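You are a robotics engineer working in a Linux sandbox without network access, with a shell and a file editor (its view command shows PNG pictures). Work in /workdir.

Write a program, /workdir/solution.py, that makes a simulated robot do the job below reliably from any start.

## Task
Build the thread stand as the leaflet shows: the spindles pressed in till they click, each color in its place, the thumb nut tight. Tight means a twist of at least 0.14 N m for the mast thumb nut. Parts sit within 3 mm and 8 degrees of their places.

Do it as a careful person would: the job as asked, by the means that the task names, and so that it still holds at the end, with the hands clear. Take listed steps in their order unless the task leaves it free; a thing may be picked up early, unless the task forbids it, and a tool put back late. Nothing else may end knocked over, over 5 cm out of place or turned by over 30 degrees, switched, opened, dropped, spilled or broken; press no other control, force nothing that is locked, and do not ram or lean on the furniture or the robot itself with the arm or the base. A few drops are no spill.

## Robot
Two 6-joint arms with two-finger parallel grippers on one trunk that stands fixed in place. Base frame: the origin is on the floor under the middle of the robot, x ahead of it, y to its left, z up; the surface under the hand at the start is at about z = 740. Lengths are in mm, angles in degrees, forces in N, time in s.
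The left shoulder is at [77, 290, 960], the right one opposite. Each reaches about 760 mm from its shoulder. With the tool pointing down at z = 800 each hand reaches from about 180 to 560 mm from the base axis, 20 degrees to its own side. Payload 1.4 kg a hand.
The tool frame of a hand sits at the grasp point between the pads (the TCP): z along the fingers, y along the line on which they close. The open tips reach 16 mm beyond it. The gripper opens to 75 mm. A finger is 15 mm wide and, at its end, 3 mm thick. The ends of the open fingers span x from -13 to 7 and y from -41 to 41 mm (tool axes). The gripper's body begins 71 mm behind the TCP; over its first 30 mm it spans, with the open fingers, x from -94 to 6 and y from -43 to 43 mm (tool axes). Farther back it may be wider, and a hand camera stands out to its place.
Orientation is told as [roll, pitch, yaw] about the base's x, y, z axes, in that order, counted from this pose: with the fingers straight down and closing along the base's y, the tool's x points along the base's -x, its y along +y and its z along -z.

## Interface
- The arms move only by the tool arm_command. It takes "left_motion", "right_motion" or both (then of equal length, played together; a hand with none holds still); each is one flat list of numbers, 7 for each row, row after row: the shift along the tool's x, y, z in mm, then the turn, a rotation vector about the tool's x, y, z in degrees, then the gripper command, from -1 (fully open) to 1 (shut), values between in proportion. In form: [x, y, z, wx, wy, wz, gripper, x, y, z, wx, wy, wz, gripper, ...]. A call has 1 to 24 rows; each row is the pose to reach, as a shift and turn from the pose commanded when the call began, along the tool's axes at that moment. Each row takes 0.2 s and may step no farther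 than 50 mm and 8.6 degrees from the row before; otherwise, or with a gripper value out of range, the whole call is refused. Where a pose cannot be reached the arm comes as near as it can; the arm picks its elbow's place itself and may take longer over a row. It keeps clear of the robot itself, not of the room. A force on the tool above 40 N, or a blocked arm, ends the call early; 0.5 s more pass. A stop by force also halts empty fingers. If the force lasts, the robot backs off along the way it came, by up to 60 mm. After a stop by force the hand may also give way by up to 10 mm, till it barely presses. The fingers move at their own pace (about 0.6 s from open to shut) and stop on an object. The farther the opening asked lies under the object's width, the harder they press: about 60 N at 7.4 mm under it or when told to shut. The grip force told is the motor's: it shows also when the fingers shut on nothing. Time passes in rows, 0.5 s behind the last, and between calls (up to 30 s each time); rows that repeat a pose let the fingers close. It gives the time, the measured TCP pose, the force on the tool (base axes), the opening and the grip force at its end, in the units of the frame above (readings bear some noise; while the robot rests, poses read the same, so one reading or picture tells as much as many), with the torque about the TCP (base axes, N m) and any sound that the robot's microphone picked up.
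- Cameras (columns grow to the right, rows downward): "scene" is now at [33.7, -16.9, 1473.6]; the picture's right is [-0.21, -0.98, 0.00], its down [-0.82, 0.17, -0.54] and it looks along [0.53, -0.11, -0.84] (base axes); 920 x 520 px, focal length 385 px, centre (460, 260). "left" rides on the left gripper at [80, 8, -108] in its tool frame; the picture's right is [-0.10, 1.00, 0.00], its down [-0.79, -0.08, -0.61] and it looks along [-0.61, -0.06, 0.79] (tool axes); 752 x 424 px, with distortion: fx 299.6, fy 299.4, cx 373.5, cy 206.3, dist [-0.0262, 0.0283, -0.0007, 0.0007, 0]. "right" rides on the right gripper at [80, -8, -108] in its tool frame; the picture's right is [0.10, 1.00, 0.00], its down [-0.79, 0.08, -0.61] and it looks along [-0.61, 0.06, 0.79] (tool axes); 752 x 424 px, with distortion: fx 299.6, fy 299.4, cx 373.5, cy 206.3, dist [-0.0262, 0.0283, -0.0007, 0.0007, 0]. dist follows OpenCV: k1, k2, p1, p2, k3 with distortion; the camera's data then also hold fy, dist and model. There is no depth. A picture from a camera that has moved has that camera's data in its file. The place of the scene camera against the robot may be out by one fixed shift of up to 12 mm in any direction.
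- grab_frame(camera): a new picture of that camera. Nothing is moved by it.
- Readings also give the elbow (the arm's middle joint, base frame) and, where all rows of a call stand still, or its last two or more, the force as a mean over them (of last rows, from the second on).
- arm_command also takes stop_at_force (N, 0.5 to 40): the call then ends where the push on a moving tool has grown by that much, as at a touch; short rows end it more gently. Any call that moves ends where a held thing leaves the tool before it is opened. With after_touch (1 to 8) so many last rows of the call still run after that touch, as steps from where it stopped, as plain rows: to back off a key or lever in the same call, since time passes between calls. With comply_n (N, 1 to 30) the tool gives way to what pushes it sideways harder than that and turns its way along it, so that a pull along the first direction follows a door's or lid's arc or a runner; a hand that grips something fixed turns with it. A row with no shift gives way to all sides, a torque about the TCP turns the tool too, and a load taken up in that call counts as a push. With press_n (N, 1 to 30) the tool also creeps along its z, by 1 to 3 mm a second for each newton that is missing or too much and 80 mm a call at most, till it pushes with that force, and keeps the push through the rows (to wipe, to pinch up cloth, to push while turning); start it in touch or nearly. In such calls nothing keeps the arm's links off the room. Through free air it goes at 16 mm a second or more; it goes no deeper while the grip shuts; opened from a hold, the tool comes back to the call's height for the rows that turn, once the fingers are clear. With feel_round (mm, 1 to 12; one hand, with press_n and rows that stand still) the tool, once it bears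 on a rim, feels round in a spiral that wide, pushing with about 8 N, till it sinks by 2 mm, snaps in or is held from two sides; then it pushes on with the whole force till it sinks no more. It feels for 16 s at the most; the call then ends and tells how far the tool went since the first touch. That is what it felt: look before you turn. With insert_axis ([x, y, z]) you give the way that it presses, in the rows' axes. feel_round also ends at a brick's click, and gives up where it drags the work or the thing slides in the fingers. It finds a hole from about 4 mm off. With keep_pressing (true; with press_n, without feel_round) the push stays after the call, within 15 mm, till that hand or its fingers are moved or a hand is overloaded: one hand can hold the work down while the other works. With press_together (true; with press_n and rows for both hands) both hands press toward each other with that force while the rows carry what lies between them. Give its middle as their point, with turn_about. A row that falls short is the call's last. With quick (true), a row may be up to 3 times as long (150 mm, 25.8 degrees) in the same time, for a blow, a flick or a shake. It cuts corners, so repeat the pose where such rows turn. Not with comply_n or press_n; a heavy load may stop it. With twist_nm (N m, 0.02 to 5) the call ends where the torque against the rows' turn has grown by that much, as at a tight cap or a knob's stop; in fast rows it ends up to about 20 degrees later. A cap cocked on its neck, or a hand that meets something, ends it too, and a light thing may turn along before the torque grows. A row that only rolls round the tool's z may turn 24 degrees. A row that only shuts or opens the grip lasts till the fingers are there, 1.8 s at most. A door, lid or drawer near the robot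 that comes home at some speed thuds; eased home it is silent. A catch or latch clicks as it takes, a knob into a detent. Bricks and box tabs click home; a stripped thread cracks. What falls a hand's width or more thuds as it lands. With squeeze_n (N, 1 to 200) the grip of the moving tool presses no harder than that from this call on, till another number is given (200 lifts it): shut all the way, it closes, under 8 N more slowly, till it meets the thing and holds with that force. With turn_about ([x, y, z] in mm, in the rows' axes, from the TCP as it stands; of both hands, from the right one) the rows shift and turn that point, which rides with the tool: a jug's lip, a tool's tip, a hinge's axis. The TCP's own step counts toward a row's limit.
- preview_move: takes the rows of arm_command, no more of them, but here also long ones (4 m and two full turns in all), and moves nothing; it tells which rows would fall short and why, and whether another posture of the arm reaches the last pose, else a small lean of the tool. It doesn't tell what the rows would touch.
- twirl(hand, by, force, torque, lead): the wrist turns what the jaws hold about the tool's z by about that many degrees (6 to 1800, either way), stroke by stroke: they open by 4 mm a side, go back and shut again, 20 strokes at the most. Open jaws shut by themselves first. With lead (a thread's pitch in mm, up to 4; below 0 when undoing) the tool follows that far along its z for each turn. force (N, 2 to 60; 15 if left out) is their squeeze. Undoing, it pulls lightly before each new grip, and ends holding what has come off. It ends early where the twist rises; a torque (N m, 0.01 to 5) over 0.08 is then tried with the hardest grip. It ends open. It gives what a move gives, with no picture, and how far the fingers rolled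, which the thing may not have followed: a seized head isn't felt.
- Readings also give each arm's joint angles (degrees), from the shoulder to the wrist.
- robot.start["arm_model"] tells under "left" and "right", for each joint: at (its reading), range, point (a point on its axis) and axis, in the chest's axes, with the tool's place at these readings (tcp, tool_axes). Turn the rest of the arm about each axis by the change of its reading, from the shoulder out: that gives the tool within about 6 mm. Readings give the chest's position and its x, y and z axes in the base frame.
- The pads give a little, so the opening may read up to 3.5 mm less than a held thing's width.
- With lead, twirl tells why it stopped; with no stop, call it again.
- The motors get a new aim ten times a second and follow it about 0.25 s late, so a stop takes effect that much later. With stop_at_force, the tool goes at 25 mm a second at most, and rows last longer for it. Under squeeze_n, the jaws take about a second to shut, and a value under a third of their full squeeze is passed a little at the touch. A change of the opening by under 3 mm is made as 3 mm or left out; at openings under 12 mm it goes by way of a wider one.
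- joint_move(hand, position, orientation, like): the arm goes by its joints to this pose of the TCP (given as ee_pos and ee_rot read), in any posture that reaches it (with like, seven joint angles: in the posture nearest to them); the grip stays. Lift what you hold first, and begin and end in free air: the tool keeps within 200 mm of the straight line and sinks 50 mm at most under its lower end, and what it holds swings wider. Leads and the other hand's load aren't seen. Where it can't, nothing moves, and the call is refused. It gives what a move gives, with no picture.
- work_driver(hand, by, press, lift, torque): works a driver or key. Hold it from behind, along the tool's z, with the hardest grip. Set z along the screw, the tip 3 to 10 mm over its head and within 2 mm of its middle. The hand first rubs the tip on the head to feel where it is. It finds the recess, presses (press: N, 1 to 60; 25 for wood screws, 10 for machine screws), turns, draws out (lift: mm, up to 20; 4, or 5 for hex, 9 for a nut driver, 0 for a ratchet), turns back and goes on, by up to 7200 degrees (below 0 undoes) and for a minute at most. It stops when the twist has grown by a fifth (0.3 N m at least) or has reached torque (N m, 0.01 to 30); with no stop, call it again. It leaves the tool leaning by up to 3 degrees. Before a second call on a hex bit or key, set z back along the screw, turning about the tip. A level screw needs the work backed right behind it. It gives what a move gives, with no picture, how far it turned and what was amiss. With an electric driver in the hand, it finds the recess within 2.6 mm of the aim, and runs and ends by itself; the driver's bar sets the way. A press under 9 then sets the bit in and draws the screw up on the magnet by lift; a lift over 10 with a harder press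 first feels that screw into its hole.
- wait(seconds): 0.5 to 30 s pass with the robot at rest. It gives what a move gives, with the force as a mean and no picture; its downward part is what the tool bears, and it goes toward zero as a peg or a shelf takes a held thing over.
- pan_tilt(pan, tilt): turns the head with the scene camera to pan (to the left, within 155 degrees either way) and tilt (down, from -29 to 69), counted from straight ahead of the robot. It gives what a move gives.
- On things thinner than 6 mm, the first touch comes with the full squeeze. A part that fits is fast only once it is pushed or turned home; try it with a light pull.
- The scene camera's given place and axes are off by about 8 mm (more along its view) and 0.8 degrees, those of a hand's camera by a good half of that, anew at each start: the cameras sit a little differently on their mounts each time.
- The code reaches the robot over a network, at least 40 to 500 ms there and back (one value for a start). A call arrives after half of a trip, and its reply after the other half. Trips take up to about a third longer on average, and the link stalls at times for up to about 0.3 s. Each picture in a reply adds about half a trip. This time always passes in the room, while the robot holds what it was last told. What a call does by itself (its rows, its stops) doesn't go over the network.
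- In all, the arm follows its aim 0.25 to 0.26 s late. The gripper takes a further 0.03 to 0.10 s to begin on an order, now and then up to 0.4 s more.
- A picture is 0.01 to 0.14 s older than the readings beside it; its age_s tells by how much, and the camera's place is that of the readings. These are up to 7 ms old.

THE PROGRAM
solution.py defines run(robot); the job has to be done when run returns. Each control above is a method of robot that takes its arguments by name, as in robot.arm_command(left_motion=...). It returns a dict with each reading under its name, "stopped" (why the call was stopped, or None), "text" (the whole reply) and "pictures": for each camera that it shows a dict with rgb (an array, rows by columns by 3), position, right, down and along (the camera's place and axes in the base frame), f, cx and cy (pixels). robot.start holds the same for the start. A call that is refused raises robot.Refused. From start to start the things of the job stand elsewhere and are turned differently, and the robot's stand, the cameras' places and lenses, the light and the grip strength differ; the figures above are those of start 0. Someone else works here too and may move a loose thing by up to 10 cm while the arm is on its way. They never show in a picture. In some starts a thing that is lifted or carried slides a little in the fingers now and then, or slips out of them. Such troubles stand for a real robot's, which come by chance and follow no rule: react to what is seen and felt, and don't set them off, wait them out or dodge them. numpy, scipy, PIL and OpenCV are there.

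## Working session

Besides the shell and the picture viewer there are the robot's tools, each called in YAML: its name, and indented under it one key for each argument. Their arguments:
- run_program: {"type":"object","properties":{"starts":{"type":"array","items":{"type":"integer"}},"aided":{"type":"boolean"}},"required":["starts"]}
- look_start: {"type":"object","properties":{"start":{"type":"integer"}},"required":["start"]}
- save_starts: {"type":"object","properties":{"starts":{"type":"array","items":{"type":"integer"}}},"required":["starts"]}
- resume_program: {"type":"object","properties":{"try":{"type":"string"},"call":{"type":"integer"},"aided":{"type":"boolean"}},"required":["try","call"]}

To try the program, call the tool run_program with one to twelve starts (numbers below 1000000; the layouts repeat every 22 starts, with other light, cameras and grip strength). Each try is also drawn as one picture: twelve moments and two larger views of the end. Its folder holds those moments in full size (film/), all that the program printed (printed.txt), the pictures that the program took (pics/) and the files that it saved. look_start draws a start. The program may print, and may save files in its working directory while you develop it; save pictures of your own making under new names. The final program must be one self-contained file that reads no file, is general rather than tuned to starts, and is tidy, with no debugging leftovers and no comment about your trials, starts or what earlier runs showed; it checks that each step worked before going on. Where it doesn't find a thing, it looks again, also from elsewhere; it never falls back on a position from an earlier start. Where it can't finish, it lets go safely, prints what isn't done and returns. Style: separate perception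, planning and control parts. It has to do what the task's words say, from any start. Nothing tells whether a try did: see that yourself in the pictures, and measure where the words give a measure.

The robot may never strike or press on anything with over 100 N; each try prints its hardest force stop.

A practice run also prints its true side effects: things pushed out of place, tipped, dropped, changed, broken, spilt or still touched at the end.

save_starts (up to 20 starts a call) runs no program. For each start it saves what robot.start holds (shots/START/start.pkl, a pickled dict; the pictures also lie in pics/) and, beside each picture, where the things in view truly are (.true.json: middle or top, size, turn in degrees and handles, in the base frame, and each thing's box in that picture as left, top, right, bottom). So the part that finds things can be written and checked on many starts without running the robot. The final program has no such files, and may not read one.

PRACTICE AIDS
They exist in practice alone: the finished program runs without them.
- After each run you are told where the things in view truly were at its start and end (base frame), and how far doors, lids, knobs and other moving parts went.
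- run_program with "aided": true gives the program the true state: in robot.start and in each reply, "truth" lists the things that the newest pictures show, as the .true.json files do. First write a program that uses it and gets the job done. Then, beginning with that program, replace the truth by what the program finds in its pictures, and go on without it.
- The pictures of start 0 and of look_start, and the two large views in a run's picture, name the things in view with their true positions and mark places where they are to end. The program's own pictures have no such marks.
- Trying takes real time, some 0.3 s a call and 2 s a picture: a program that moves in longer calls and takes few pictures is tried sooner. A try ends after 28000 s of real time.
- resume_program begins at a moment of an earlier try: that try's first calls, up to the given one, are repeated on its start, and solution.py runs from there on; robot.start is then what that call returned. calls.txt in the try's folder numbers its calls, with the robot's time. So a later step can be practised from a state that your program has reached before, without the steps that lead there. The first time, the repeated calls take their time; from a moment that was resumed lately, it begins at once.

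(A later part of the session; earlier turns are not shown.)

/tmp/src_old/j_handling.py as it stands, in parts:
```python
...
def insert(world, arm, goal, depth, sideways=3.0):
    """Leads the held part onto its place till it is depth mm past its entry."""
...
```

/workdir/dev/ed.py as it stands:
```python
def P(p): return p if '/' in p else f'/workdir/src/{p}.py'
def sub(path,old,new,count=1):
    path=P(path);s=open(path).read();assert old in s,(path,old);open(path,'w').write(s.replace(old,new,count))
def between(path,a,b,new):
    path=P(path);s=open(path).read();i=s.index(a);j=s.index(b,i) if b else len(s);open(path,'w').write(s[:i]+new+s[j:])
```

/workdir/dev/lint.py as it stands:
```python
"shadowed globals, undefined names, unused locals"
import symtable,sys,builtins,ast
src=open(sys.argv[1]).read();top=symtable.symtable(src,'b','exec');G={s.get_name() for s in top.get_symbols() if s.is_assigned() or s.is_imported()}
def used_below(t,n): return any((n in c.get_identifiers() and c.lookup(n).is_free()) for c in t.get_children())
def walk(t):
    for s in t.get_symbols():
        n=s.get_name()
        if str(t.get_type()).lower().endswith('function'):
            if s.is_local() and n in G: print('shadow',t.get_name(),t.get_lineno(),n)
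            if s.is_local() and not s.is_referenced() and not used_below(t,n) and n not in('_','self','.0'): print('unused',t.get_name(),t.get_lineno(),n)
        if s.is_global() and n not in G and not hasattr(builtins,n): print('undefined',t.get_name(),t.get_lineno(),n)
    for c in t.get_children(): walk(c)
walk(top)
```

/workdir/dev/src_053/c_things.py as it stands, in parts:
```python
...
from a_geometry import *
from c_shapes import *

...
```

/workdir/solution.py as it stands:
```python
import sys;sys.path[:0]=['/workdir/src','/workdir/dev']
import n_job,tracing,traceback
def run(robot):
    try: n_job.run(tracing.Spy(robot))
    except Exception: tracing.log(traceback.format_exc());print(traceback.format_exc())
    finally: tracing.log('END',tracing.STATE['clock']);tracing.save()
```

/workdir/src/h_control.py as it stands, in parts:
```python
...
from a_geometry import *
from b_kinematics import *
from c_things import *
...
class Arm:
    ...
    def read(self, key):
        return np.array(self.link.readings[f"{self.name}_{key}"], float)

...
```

```bash
cd /workdir && cat src/j_sight.py
```

```text
import copy
import numpy as np
from a_geometry import *
from c_things import *
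from d_fitting import *
from e_calibration import *
from f_world import *
from i_survey import *
from tracing import trace

# ======================================================================== perception: the parts in the hands' cameras

FOUND = 0.33  # the least share of a part's edges that must show where they should
BLURS = (4, 2, 1.2, 0.8)


def likeliest(view, starts, reach, others, count):
    """The bodies and their twists that match the picture best when slid by up to reach mm."""
    scored = []
    for body, twists in starts:
        freedom = body.freedoms[0]
        score, twists = search(view, [body], twists, freedom, reach * view.scale(freedom.pivot), others)
        scored.append((score, body, twists))
    return best_of(scored, count)


class Sighting:
    """Pictures from the arms' cameras, placed by the board, the base and what sits on it. Parts can be fitted in."""

    def __init__(self, world, *arms):
        self.world, self.views, self.hands, self.twists = world, [], {}, {}
        self.base = Body(BASE, world.base, Freedom(place_of(world.base), world.base_covariance))
        self.parts = {}
        for part in world.seated:
            self.parts[part] = self.seated_body(part, part.place, part.kind.slack)
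        self.landmarks = [Body(BOARD, np.eye(4)), self.base, *self.parts.values()]
        for arm in arms:
            self.add(arm)

    def seated_body(self, part, place, slack):
        host = self.parts[place.host] if place.host else self.base
        T = host.T @ place.offset
        return Body(part.shape, T, Freedom(place_of(T), scatter(*slack)), *host.freedoms)

    @property
    def bodies(self):
        return list(dict.fromkeys([*self.landmarks, *self.parts.values()]))

    def add(self, arm):
        """Takes a picture with the arm's camera, and places it by the landmarks that show in it."""
        view = arm.view()
        view.occluders = self.world.grippers(arm)
        fit = self._anchor(arm, view)
        if fit.support() < 0.4 and len(fit.matches()) > 150:
            arm.calibration.loosen(3)
            fit = self._anchor(arm, view)
        holds = fit.support() > 0.3 and len(fit.matches()) > 50
        view.ignored = [body for body in self.landmarks if not holds or fit.support(body) < 0.25]
        if holds:
            self.twists = {**self.twists, **fit.twists}
        self.views.append(view)
        trace("anchor", self, arm, view, fit)

    def _anchor(self, arm, view):
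        self.hands[arm] = Freedom(place_of(arm.tool), arm.calibration.spread())
        view.freedoms = [self.hands[arm]]
        skews = [{self.parts[bar].freedoms[0]: np.r_[0, 0, 0, 0, 0, angle]} for bar in self.world.bars
                 for angle in (-4, -2, 2, 4)]
        laid_out = [part for part in self.world.placed(*self.world.seated) if part.doubt <= 1]
        bodies = self.landmarks + [Body(part.shape, part.T) for part in laid_out]
        return anchor(view, bodies, self.world.occluders(*self.world.seated, *laid_out), skews)

    def _others(self, part):
        landmarks = [(body.shape, displaced(body.T, body.freedoms, self.twists)) for body in self.landmarks]
        return self.world.occluders(part, *self.parts) + landmarks

    def find(self, part, guesses, reach, trials=2):
        """Fits the part in, if a view shows it within reach mm of one of the guesses (a body and its twist)."""
        others = self._others(part)
        starts = [(body, {**self.twists, body.freedoms[0]: twist}) for body, twist in guesses]
        for view in self.views:
            body, fit = max(((body, Fit([view], [body], twists, others, BLURS, 2.0, only=body.freedoms[:1]))
                             for body, twists in [starts[0], *likeliest(view, starts, reach, others, trials)]),
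                            key=lambda pair: pair[1].merit)
            trace("find", self, part, body, fit)
            if fit.support() > FOUND:
                self.parts[part], self.twists = body, fit.twists
                return True
        return False

    def fit(self, twists):
        return Fit(self.views, self.bodies, twists, self.world.occluders(*self.parts), (*BLURS, 0.6), 2.5)

    def conclude(self):
        """Fits everything together, and updates the world and the arms' calibration by it."""
        world, fit = self.world, self.fit(self.twists)
        world.base, world.base_covariance = fit.pose(self.base), fit.covariance(self.base.freedoms[0])
        for part, body in self.parts.items():
            part.T = fit.pose(body)
        for bar in world.bars:
            bar.place.offset = pose(turn_about(Z, world.skew_of(bar)), place_of(bar.place.offset))
        for arm, freedom in self.hands.items():
            if arm.held in self.parts:
                arm.in_hand = inverse(nudged(arm.tool, fit.twists.get(freedom, np.zeros(6)))) @ arm.held.T
            arm.calibration.learn(fit.twists.get(freedom, np.zeros(6)), fit.covariance(freedom))
            arm.update()
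        trace("conclude", self, fit)
        return fit


class HeldSighting(Sighting):
    """Pictures of the part in an arm's hand: from that hand's camera, and then from the other's.

    sights are the lines of sight along which both the part and the stand show.
    """

    def __init__(self, world, arm):
        super().__init__(world, arm)
        self.arm, self.part, self.sights = arm, arm.held, []
        pivot, axes, wobble = place_of(arm.tool), axes_of(arm.tool), self.part.kind.wobble
        body = self._body(arm.tool @ arm.as_gripped, (1.5, 0.6, 1.5), (wobble, 5, wobble))
        known, closing = twist_about(pivot, self.part.T, body.T), axes[:, 1]
        self.turns = [np.r_[0, 0, 0, closing * angle] for angle in sorted(steps(16, 4), key=abs)]
        self.has_moved = not self.find(self.part, [(body, known + each) for each in self.turns], 8)
        if self.has_moved:
            down = unit(closing * closing[2] - Z)
            poses = [pivoted(shifted(self.part.T, drop * down), turn_about(closing, angle), pivot)
                     for drop in (0, 10, 20) for angle in sorted(steps(48, 6), key=abs)]
            guesses = [(self._body(T, (4, 1, 4), (2 * wobble, 5, 2 * wobble)), np.zeros(6)) for T in poses]
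            if not self.find(self.part, guesses, 10, 5):
                raise Mishap(f"the {self.part.name} doesn't show in the hand")
        self.body = self.parts[self.part]

    def _body(self, T, shift, angle):
        tool = self.arm.tool
        slide = Freedom(place_of(tool), scatter(shift, angle, axes_of(tool)))
        return Body(self.part.shape, T, slide, self.hands[self.arm])

    def conclude(self):
        """Also notes if a part that could be stood up and taken anew has slid far in the fingers."""
        arm, fit = self.arm, super().conclude()
        slide = norm(place_of(inverse(arm.in_hand) - inverse(arm.as_gripped)))
        arm.needs_regrip |= self.part.kind.stands and slide > 10
        if self.has_moved:
            arm.as_gripped = arm.in_hand
        return fit

    def add_side_view(self, helper):
        self.add(helper)
        view, fit, slide = self.views[-1], self.fit(self.twists), self.body.freedoms[0]
        if not self.sights or fit.support(self.body, view) < 0.4:
            spread = np.sqrt(self.hands[self.arm].covariance[:3, :3].max())
            reach, others = 3 * max(spread, 3) * view.scale(self.part.middle), self._others(self.part)
            starts = [{**self.twists, slide: self.twists[slide] + each} for each in self.turns]
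            scored = [search(view, [self.body], start, self.hands[self.arm], reach, others) for start in starts]
            fit = max([fit, *map(self.fit, best_of(scored, 2))], key=lambda fit: fit.merit)
        self.twists = fit.twists
        self.sights = [place_of(self.part.T) - view.eye for view in self.views if fit.support(self.body, view) > 0.25
                       and len(fit.matches(view=view)) > len(fit.matches(self.body, view)) + 60]

    @property
    def doubt(self):
        """Within about how many mm the part's place over the stand is known."""
        information = np.eye(3) / 3 ** 2
        for sight in self.sights:
            information += (np.eye(3) - np.outer(unit(sight), unit(sight))) * (600 / norm(sight)) ** 2
        return np.sqrt(np.linalg.eigvalsh(np.linalg.inv(information)[:2, :2]).max())


def lying_body(shape, T, level, doubt, turn_doubt):
    spreads = ((doubt, doubt, 0.4), (0.2, 0.2, turn_doubt)) if level else ((doubt, doubt, 2.0), turn_doubt + 2)
    return Body(shape, T, Freedom(apply(T, shape.middle), scatter(*spreads)))


def attitudes(world, part):
    """The poses in which a part that was spotted may lie, in groups; each after whether it is level."""
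    kind, middle = part.kind, part.middle
    ground = (*middle[:2], world.level_at(middle))
    ring = middle + 0.7 * part.shape.radius * heading(np.arange(8) * 45)
    low = (*middle[:2], min(world.level_at(point) for point in ring))
    groups = [(part.level, [part.T])]
    if min(kind.rests):
        flat = min(kind.rests)
        for turns in bearing(axis_of(part.T)) + (steps(88, 4) if kind is SPINDLE else steps(12, 3)) + [[0], [180]]:
            groups.append((True, [kind.resting(ground, flat, azimuth) for azimuth in turns]))
            groups += [(False, [kind.resting(low, flat + slope, azimuth) for azimuth in turns])
                       for slope in (-25, -10, 10, 25)]
    elif not kind.round:
        for turns in bearing(part.T[:3, 1]) + steps(12, 4) + [[-90], [90]]:
            groups += [(True, [kind.resting(ground, tilt, azimuth) for azimuth in turns]) for tilt in (0, 90, 180)]
            groups += [(False, [kind.lying(low, R @ turn_about(Y, flip)) for R in turn_about(Z, turns) @ turn(slope)])
                       for flip in (0, 180) for slope in 14 * heading(np.arange(4) * 90)]
    else:
        groups += [(True, [kind.resting(ground, tilt, 0)]) for tilt in ((0,) if kind is BOBBIN else (0, 180))]
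        on_side = max(tilt % 180 for tilt in kind.rests)
        for half in (0, 180):
            turns = range(half, half + 180, 8)
            groups.append((True, [kind.resting(ground, on_side, azimuth) for azimuth in turns]))
            for tilt in range(16, 90 if kind is BOBBIN else 130, 16):
                turns = np.arange(half, half + 180, 16 / np.sin(np.radians(tilt)))
                groups.append((False, [kind.resting(low, tilt, azimuth) for azimuth in turns]))
    return groups


def lengthwise(shape, T):
    return T[:3, np.ptp(shape.bounds, axis=0).argmax()]


def turned_over(kind, T):
    """The poses in which a long part has its body in the same place: end for end, and on each of its faces."""
    along, samples = lengthwise(kind.shape, T), kind.shape.samples
    ends, faces = grid((0, 180), range(0, 360 // len(kind.turns), 90))
    turns = turn_about(unit(Z - along[2] * along), ends) @ turn_about(along, faces)
    poses = pivoted(T, turns, apply(T, kind.shape.middle * Z))
    return shifted(poses, np.outer(apply(T, samples)[:, 2].min() - apply(poses, samples)[..., 2].min(1), Z))


def slid_along(views, shape, T):
    """The pose along its own length at which a long shape fits the views best."""
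    return clearest(views, shape, shifted(T, np.outer(steps(0.8 * shape.radius, 1.5), lengthwise(shape, T))))


def swept(views, shape, T, normal):
    """The pose at which a long shape fits the views best when it is turned and shifted in a plane through it."""
    along = lengthwise(shape, T)
    aside = unit(np.cross(normal, along))
    offsets, angles = grid(steps(40, 1.2), steps(20, 0.7))
    middle = apply(T, shape.middle)
    poses = shifted(pivoted(T, turn_about(unit(normal), angles), middle), np.outer(offsets, aside))
    return slid_along(views, shape, clearest(views, shape, poses))


class Candidate:
    """A way in which a spotted part may lie, fitted to all the pictures of it."""

    def __init__(self, world, part, views, body, twists, is_level):
        others = world.occluders(part) + [(BASE, world.base)]
        fit = Fit(views, [body], twists, others, BLURS, 2.0)
        self.body, self.twists, self.is_level, self.T = body, fit.twists, is_level, fit.pose(body)
        self.middle, self.supports = apply(self.T, part.shape.middle), [fit.support(view=view) for view in views]
        self.is_missed = any(len(fit.matches(view=view)) > 50 and fit.support(view=view) < 0.15 for view in views)
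        solids = [(BASE, world.base), *world.clutter,
                  *((other.shape, other.T) for other in world.placed(part) if other.doubt <= 2)]
        has_room = min(shape.distance(apply(inverse(T), self.middle)) for shape, T in solids) > 2
        if part.kind.long and len(views) > 1:  # it has to rest on something
            props = [solids[0], *world.supports(), *((other.shape, other.T) for other in world.seated)]
            has_room &= abs(min(part.shape.gaps(self.T[None], *prop)[0] for prop in props)) < 5
        self.colours = [colour_match(view.at(displaced(view.camera, view.freedoms, fit.twists)), part, self.T, others)
                        for view in views if shows_colour(view, part, self.T)]
        is_plausible = has_room and max(self.colours, default=1) > 0.4
        stray = max(norm(self.middle - part.middle) - 60 * part.kind.long, 0) / (35 + part.shape.radius / 2)
        weight = (1.15 if is_level else 1) * np.exp(-stray ** 2)
        self.evidence = is_plausible * weight * max((fit.matches() - 0.2).sum() - 0.3 * fit.values @ fit.values, 0)


class Recognition:
    """Finds out how a part that was only spotted lies, by pictures from more and more sides."""

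    LOOKS = 3

    def __init__(self, world, part):
        self.world, self.part, self.views, self.candidates = world, part, [], []

    @property
    def focus(self):
        """Where to look next."""
        return self.part.middle

    @property
    def sights(self):
        """The directions that the next line of sight should cross."""
        return [self.focus - view.eye for view in self.views]

    def add(self, view):
        self.views.append(view)
        self._weigh([(each.body, each.twists, each.is_level) for each in self.candidates[:8]] + self._starts())
        trace("recognise", self)

    def _weigh(self, starts, kept=()):
        candidates = [*kept, *(Candidate(self.world, self.part, self.views, *start) for start in starts)]
        self.candidates = sorted(candidates, key=lambda each: -each.evidence)

    def _starts(self):
        return [self._start(*group, 10 + self.part.shape.radius / 2) for group in attitudes(self.world, self.part)]

    def _start(self, is_level, poses, reach=0):
        """Fits the part to the newest view, from the likeliest of the poses."""
        shape, view = self.part.shape, self.views[-1]
        others = self.world.occluders(self.part) + [(BASE, self.world.base)]
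        spreads = scatter((12, 12, 0.6), (0.3, 0.3, 5)) if is_level else scatter((12, 12, 4), 8)
        guesses = [(Body(shape, T, Freedom(apply(T, shape.middle), spreads)), {}) for T in poses]
        (body, twists), = likeliest(view, guesses, reach, others, 1)
        return body, Fit([view], [body], twists, others, BLURS, 2.0, only=body.freedoms).twists, is_level

    @property
    def best(self):
        return self.candidates[0]

    @property
    def lead(self):
        """By what share the best candidate is ahead of those that truly differ from it."""
        best, widest = self.best, 160 if self.part.kind is BOBBIN else 181
        rivals = [each.evidence for each in self.candidates
                  if 20 < angle_between(axis_of(each.T), axis_of(best.T)) < widest
                  or norm(each.middle - best.middle) > 8]
        return (best.evidence - max(rivals, default=0)) / max(best.evidence, 1)

    @property
    def is_sure(self):
        best = self.best
        is_slender = self.part.kind is SPINDLE  # any straight edge in the room matches much of it
        needed = max(len(self.views) * (30 if is_slender or self.lead > 0.45 else 47), 52)
        if best.is_missed or not best.colours or best.evidence < needed:
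            return False
        if len(self.views) == 1:
            return best.is_level and best.supports[0] > 0.48 and self.lead > 0.2
        support = sorted(best.supports)[-2]
        least_lead = 0.27 if is_slender and support < 0.52 else 0.08 if len(self.views) == 2 else 0.02
        return support > 0.38 and self.lead > least_lead

    @property
    def is_hopeless(self):
        return not self.best.evidence or max(self.best.supports) < 0.2 + 0.1 * len(self.views)


class LongRecognition(Recognition):
    """The same for a long part, which any long edge resembles, and whose ends tell which way round it lies."""

    LOOKS = 5

    @property
    def focus(self):
        if not self.views:
            return self.part.middle
        shape = self.part.shape
        return self.best.middle - (-1) ** len(self.views) * 0.6 * shape.radius * lengthwise(shape, self.best.T)

    @property
    def sights(self):
        return super().sights[-1:] or [lengthwise(self.part.shape, self.part.T)]

    def add(self, view):
        world = self.world
        known = [(BOARD, np.eye(4)), (BOARD_FOOT, np.eye(4)), (BASE, world.base), *world.occluders(self.part)]
        super().add(view.without_edges_of(known))
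        guesses = [slid_along(self.views, self.part.shape, T) for T in turned_over(self.part.kind, self.best.T)]
        self._weigh([self._start(self.best.is_level, [T]) for T in guesses], self.candidates)
        trace("recognise", self)

    def _starts(self):
        shape = self.part.shape
        guesses = [(is_level, swept(self.views[-1:], shape, poses[len(poses) // 2], Z))
                   for is_level, poses in attitudes(self.world, self.part)]
        for each in self.candidates[:4]:
            sight = each.middle - self.views[np.argmax(each.supports)].eye
            guesses.append((False, swept(self.views, shape, each.T, np.cross(sight, lengthwise(shape, each.T)))))
        return [self._start(is_level, [T]) for is_level, T in guesses]

    def _evidence_for(self, kind):
        """How well a long part of another kind, in the best candidate's stead, explains the pictures."""
        world, middle, along = copy.copy(self.world), self.best.middle, lengthwise(self.part.shape, self.best.T)
        world.parts = [part for part in world.parts if not part.kind.long]
        rest = min(kind.usual_rests(), key=lambda T: angle_between(lengthwise(kind.shape, T), along))
        rival = LongRecognition(world, Part(kind, shifted(rest, (*middle[:2], world.level_at(middle)))))
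        for view in self.views:
            rival.add(view)
        return rival.best.evidence

    @property
    def is_sure(self):
        best = self.best
        missing = [part.kind for part in self.world.parts
                   if part.kind.long and part is not self.part and (part.T is None or part.doubt > 2)]
        return (len(self.views) > 1 and not best.is_missed and sorted(best.supports)[-2] > 0.45
                and best.evidence > 45 * len(self.views) and self.lead * best.evidence > 15
                and all(self._evidence_for(kind) < best.evidence for kind in missing))

    @property
    def is_hopeless(self):
        return self.best.evidence < 40 * len(self.views) - 25


def placed_view(world, arm):
    """A new picture from the arm's camera, at its true pose as far as that can be told."""
    sighting = Sighting(world, arm)
    sighting.conclude()
    view = sighting.views[0].at(arm.tool @ arm.mount)
    view.freedoms = [Freedom(place_of(arm.tool), arm.calibration.spread())]
    return view


def see_lying(world, arm, part):
    """Corrects the pose of a loose part by a new picture. Tells whether it is still there."""
    sighting = Sighting(world, arm)
    body = lying_body(part.shape, part.T, part.level, part.doubt + 1, 2)
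    found = sighting.find(part, [(body, np.zeros(6))], part.doubt + 8)
    sighting.conclude()
    if found:
        part.doubt = 2.0
    return found


def see_held(world, arm):
    """Corrects how the part lies in the arm's hand."""
    HeldSighting(world, arm).conclude()


def sits_in_place(world, arms, part, place):
    """Whether the part shows in its place about as well as anywhere above it. Where it shows, its pose is corrected."""
    sighting = Sighting(world, *arms)
    loose, home = (sighting.seated_body(part, place, slack) for slack in (((2, 2, 8), 3), ((0.7, 0.7, 0.7), 2)))
    guesses = [(loose, np.r_[0, 0, height, 0, 0, 0]) for height in np.arange(0, part.kind.entry + 1, 4)]
    if not sighting.find(part, guesses, 3):
        return False
    fit = sighting.conclude()
    part.level, part.doubt = False, 2.0
    others = world.occluders(part) + [(BASE, world.base)]
    at_home = Fit(sighting.views, [home], fit.twists, others, BLURS[1:], 2.5, only=home.freedoms[:1])
    miss = difference(part.T, world.pose_of(place))
    trace("note", "seated", part.name, miss, fit.support(loose), at_home.support(), difference(at_home.pose(home), world.pose_of(place)))
    is_down = abs(miss[2]) < 2 or at_home.support() > fit.support(loose) - 0.06
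    return is_down and norm(miss[:2]) < 3 and norm(miss[3:5]) < 7


def seen_in_place(world, arm):
    """The seated parts that show in their places in a new picture."""
    sighting = Sighting(world, arm)
    fit = sighting.conclude()
    trace("note", "shown", [(part.name, round(fit.support(body), 2)) for part, body in sighting.parts.items()])
    return [part for part, body in sighting.parts.items() if fit.support(body) > 0.25]


def see_stand(world, arm, part=None):
    """Updates the arm's calibration and the stand's pose. Tells whether the seated part, or the base, shows."""
    sighting = Sighting(world, arm)
    return sighting.conclude().support(sighting.parts[part] if part else sighting.base) > FOUND
```

```bash
cd /workdir && python3 dev/build.py && grep -n "#" solution.py | grep -v "=====" ; grep -n -i "trace\|debug\|trial\|start [0-9]\|open(\|pickle\|imwrite\|truth" solution.py; grep -n "=====" solution.py; grep -n "print(" solution.py
```

```text
unused: []
3400 lines; longest 120
19:# Poses are 4x4 matrices, or arrays of them. Lengths are in mm, angles in degrees.
356:FINGERTIP = np.array([7.0, 0, 15.2])  # the edge of the shut fingers that is lowest when they point down and outward
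396:# The world's frame lies on the parts board, under the middle of the base as it is laid out;
397:# x points away from the robot. The base's own frame starts out the same.
409:THREAD_START = 5.5  # how far above the bar the nut takes on the thread
427:    return shape.wire((-9, -12, 4), (-59, 0, 4), 1.3)  # its slant tells which face of the bar is up
440:TRUNK = (Shape().block((-200, 60), (-50, 50), (700, 1400))  # in the robot's frame
552:# The logarithms of red over green and of green over blue.
747:    cells = np.floor(pixels[keep] * 2 / gap) @ (1, 4096)  # edges that are seen end on would crowd into a few pixels
836:    SWELL = 0.45  # by how many pixels light and shade make things look stouter or slimmer
1239:        for support in world.supports()[1:]:  # a finger that passes close by an edge may land on it
1320:            limit -= 3 * REGRIP_COST  # the later tilts are less steady
1698:    STIFFNESS = np.array([80, 80, 80, 10, 10, 10.0])  # of the joints, in N m per radian
1773:                    self._send(pose(p=np.zeros((4, 3))))  # fingers that have lost their hold shut meanwhile
1874:BOARD_HEIGHT = 751.0  # in the robot's frame
1875:ZONE = (-290, 310), (-580, 550)  # the table round the board
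2126:FOUND = 0.33  # the least share of a part's edges that must show where they should
2355:        if part.kind.long and len(views) > 1:  # it has to rest on something
2420:        is_slender = self.part.kind is SPINDLE  # any straight edge in the room matches much of it
2907:SNUG, TIGHT = 0.11, 0.2  # N m
3249:            except (Mishap, ValueError) as mishap:  # a fit or a plan with nothing to go on raises the latter
1563:    def is_open(self, a, b):
1584:        if self.is_open(*self.ends):
1598:            blocked = next((leg for leg in unchecked if not self.is_open(*nodes[list(leg)])), None)
1620:        return next((each for each in safer if self.is_open(before, each) and self.is_open(each, after)), corner)
1632:            if is_idle and self.is_open(before, after):
2189:    def find(self, part, guesses, reach, trials=2):
2195:                             for body, twists in [starts[0], *likeliest(view, starts, reach, others, trials)]),
18:# ======================================================================== geometry
158:# ======================================================================== kinematics
218:# ======================================================================== shapes
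353:# ======================================================================== the gripper and the kit
635:# ======================================================================== perception: pictures and shape fitting
940:# ======================================================================== perception: where a hand truly is
1051:# ======================================================================== what is known of the room
1159:# ======================================================================== planning
1647:# ======================================================================== control: the arms
1872:# ======================================================================== perception: surveying the table
2124:# ======================================================================== perception: the parts in the hands' cameras
2545:# ======================================================================== control: handling the parts
2728:# ======================================================================== control: looking for things
2905:# ======================================================================== control: putting the parts together
3182:# ======================================================================== the job
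2037:            inner = self._footprint(part.shape, rest)
2053:    def _footprint(self, shape, T):
3250:                print(f"Trouble: {mishap}.")
3390:                print(f"The {arm.name} hand couldn't be cleared: {trouble}.")
3397:        print("The thread stand is built.")
3399:        print(f"Stopped: {trouble}. Not done: {', '.join(job.to_do)}.")
```

```bash
cd /workdir && cat dev/build.py; cat src/f_world.py
```

```text
"joins src/ into one self-contained file: build.py [out]"
import sys,glob,re,ast
HEAD='''"""Builds the thread stand as its leaflet shows.

The file goes from geometry and models through perception and planning to control; the job itself comes last.
"""
'''
imports,bodies=set(),[]
for f in sorted(glob.glob('/workdir/src/*.py')):
    lines=[]
    for l in open(f).read().split('\n'):
        if re.match(r'(from|import) ',l):
            if not re.match(r'from ([a-z]_\w+|tracing) import',l): imports.add(l)
        elif not re.match(r'\s*trace\(',l): lines.append(l)
    bodies.append('\n'.join(lines).strip('\n'))
froms={}
for l in imports:
    if l.startswith('from'): m,n=re.match(r'from (\S+) import (.*)',l).groups();froms.setdefault(m,set()).update(n.split(', '))
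every=sorted(l for l in imports if l.startswith('import'))+[f"from {m} import {', '.join(sorted(n))}" for m,n in sorted(froms.items())]
std=[l for l in every if not re.search('numpy|scipy|cv2',l)]
text=HEAD+'\n'+'\n'.join(std)+'\n\n'+'\n'.join(l for l in every if l not in std)+'\n\n'+'\n\n\n'.join(bodies)+'\n'
tree=ast.parse(text);names=[n.name for n in tree.body if isinstance(n,(ast.FunctionDef,ast.ClassDef))]
assert len(names)==len(set(names)),[n for n in names if names.count(n)>1]
defs=[n.name for n in ast.walk(tree) if isinstance(n,(ast.FunctionDef,ast.ClassDef))]+re.findall(r'^([A-Z_]+) =',text,re.M)
print('unused:',[n for n in set(defs) if not n.startswith('__') and n!='run' and len(re.findall(r'\b'+n+r'\b',text))<2])
assert 'trace' not in text
open(sys.argv[1] if len(sys.argv)>1 else '/workdir/solution.py','w').write(text);print(text.count('\n'),'lines; longest',max(map(len,text.split('\n'))))
import numpy as np
from a_geometry import *
from c_things import *
from d_fitting import *

# ======================================================================== what is known of the room


class Mishap(Exception):
    """Something didn't go as planned."""


class Part:
    """One part of the kit. T is its pose, None while it is lost; doubt says within how many mm that is known.

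    A part lies level if its height and tilt follow from its support. It has a place once it sits on the stand.
    Grips that have failed on it are shunned. backdrop is the head's latest picture in which its pose was known.
    """

    def __init__(self, kind, T=None, doubt=12.0, colour=None):
        self.kind, self.shape, self.T, self.doubt, self.colour = kind, kind.shape, T, doubt, colour
        self.name = f"{colour} {kind.name}" if colour else kind.name
        self.level, self.place, self.has_to_click, self.shunned = True, None, kind is SPINDLE, []
        self.backdrop, self.lost_at, self.dead_ends = None, np.zeros(3), []

    def lose(self):
        self.T, self.lost_at = None, self.whereabouts

    def suspect(self, T):
        """Takes the part to lie roughly at T."""
        self.T, self.level, self.doubt = T, True, 12.0

    @property
    def whereabouts(self):
        return self.lost_at if self.T is None else self.middle

    @property
    def middle(self):
        return apply(self.T, self.shape.middle)


class Place:
    """Where a part belongs: at an offset from the part that carries it, or from the base."""

    def __init__(self, offset, host=None):
        self.offset, self.host = offset, host


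class World:
    def __init__(self):
        self.base, self.base_covariance = np.eye(4), scatter((0.3, 0.3, 0), (0, 0, 0.1))
        self.parts, self.seated, self.arms, self.clutter, self.fixtures = [], [], [], [], []
        self.head = None

    def base_was_touched(self):
        self.base_covariance = self.base_covariance + scatter((1.5, 1.5, 0), (0, 0, 0.7))

    def move_base(self, T):
        for part in self.seated:
            part.T = T @ inverse(self.base) @ part.T
        self.base, self.base_covariance = T, scatter((3, 3, 0), (0, 0, 1.5))

    @property
    def bars(self):
        """The guide bar, once it sits on the mast."""
        return [part for part in self.seated if part.kind is BAR]

    def skew_of(self, part):
        return difference(part.T, self.base)[5]

    def level_at(self, point):
        """The height of what a loose part would come to rest on from here."""
        for bar in self.bars:
            x, y, z = apply(inverse(bar.T), point)
            if abs(x) < 20 and abs(y) < 90 and z > 0:
                return bar.T[2, 3] + BAR_THICKNESS
        x, y, _ = apply(inverse(self.base), point)
        on_base = abs(x) < 56 and abs(y) < 110
        return self.base[2, 3] + (18.0 if x < 18 else 9.7) if on_base else support_level(point)

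    def seat(self, part, place):
        part.T, part.place, part.doubt = self.pose_of(place), place, 1.0
        self.seated.append(part)

    def unseat(self, part, doubt):
        part.place, part.doubt = None, doubt
        self.seated.remove(part)

    def pose_of(self, place):
        return (place.host.T if place.host else self.base) @ place.offset

    def placed(self, *without):
        return [part for part in self.parts if part.T is not None and part not in without]

    def holder_of(self, part):
        return next((arm for arm in self.arms if arm.held is part), None)

    def occluders(self, *without):
        return [(part.shape, part.T) for part in self.placed(*without)]

    def grippers(self, *without):
        return [(gripper_shape(round(arm.opening)), arm.tool) for arm in self.arms if arm not in without]

    def supports(self):
        return [(TABLE_TOP, np.eye(4)), (BOARD, np.eye(4)), (BEARERS, np.eye(4))]

    def obstacles(self, *without):
        """Shapes, their poses, and how much extra room to leave them."""
        return ([(BASE, self.base, 0.0)] + [(*thing, 0.0) for thing in self.clutter + self.fixtures]
                + [(part.shape, part.T, part.doubt) for part in self.placed(*without)]
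                + [(*body, 12.0) for arm in self.arms if arm not in without for body in arm.bodies])
```

```bash
cd /workdir && python3 - <<'E'
import sys; sys.path.insert(0,'dev')
from ed import *
s=open('dev/build.py').read()
a=s.index("HEAD='''");b=s.index("imports,bodies")
s=s[:a]+'''HEAD=\'\'\'"""Builds the thread stand as its leaflet shows.

The file has five parts, in this order:
    models      geometry, the arms' kinematics, the kit's shapes, and what is known of the room
    perception  finds the parts and the hands' true poses by fitting shapes to the edges in pictures
    planning    chooses grips, free spots, viewpoints and clear ways for the arms
    control     moves the arms: handles parts, looks for lost ones, and fits them to the stand
    the job     goes through the leaflet's steps, checks each, and tries again after a mishap
"""
\'\'\'
ORDER='a_geometry b_kinematics c_shapes c_things f_world d_fitting e_calibration i_survey j_sight g_planning h_control k_handling l_finding m_fitting_in n_job'.split()
'''+s[b:]
s=s.replace("for f in sorted(glob.glob('/workdir/src/*.py')):","assert len(ORDER)==len(glob.glob('/workdir/src/*.py'))\nfor f in [f'/workdir/src/{n}.py' for n in ORDER]:")
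open('dev/build.py','w').write(s)
bar='# '+'='*72
sub('a_geometry',bar+' geometry',bar+' models: geometry')
sub('b_kinematics',bar+' kinematics',bar+' models: kinematics')
sub('c_shapes',bar+' shapes',bar+' models: shapes')
sub('c_things',bar+' the gripper and the kit',bar+' models: the gripper and the kit')
sub('f_world',bar+' what is known of the room',bar+' models: what is known of the room')
sub('j_sight','reach, trials=2)','reach, count=2)')
sub('j_sight','others, trials)])','others, count)])')
E
python3 dev/build.py && python3 -c "import solution; print('imports')" && python3 dev/lint.py solution.py | grep undefined; grep -n "=====" solution.py; cp solution.py dev/built_054.py; md5sum solution.py
```

```text
unused: []
3405 lines; longest 120
imports
23:# ======================================================================== models: geometry
163:# ======================================================================== models: kinematics
223:# ======================================================================== models: shapes
358:# ======================================================================== models: the gripper and the kit
640:# ======================================================================== models: what is known of the room
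748:# ======================================================================== perception: pictures and shape fitting
1053:# ======================================================================== perception: where a hand truly is
1164:# ======================================================================== perception: surveying the table
1416:# ======================================================================== perception: the parts in the hands' cameras
1837:# ======================================================================== planning
2325:# ======================================================================== control: the arms
2550:# ======================================================================== control: handling the parts
2733:# ======================================================================== control: looking for things
2910:# ======================================================================== control: putting the parts together
3187:# ======================================================================== the job
86f69b7a46ab45468f8a9bdb2aae22a1  solution.py
```

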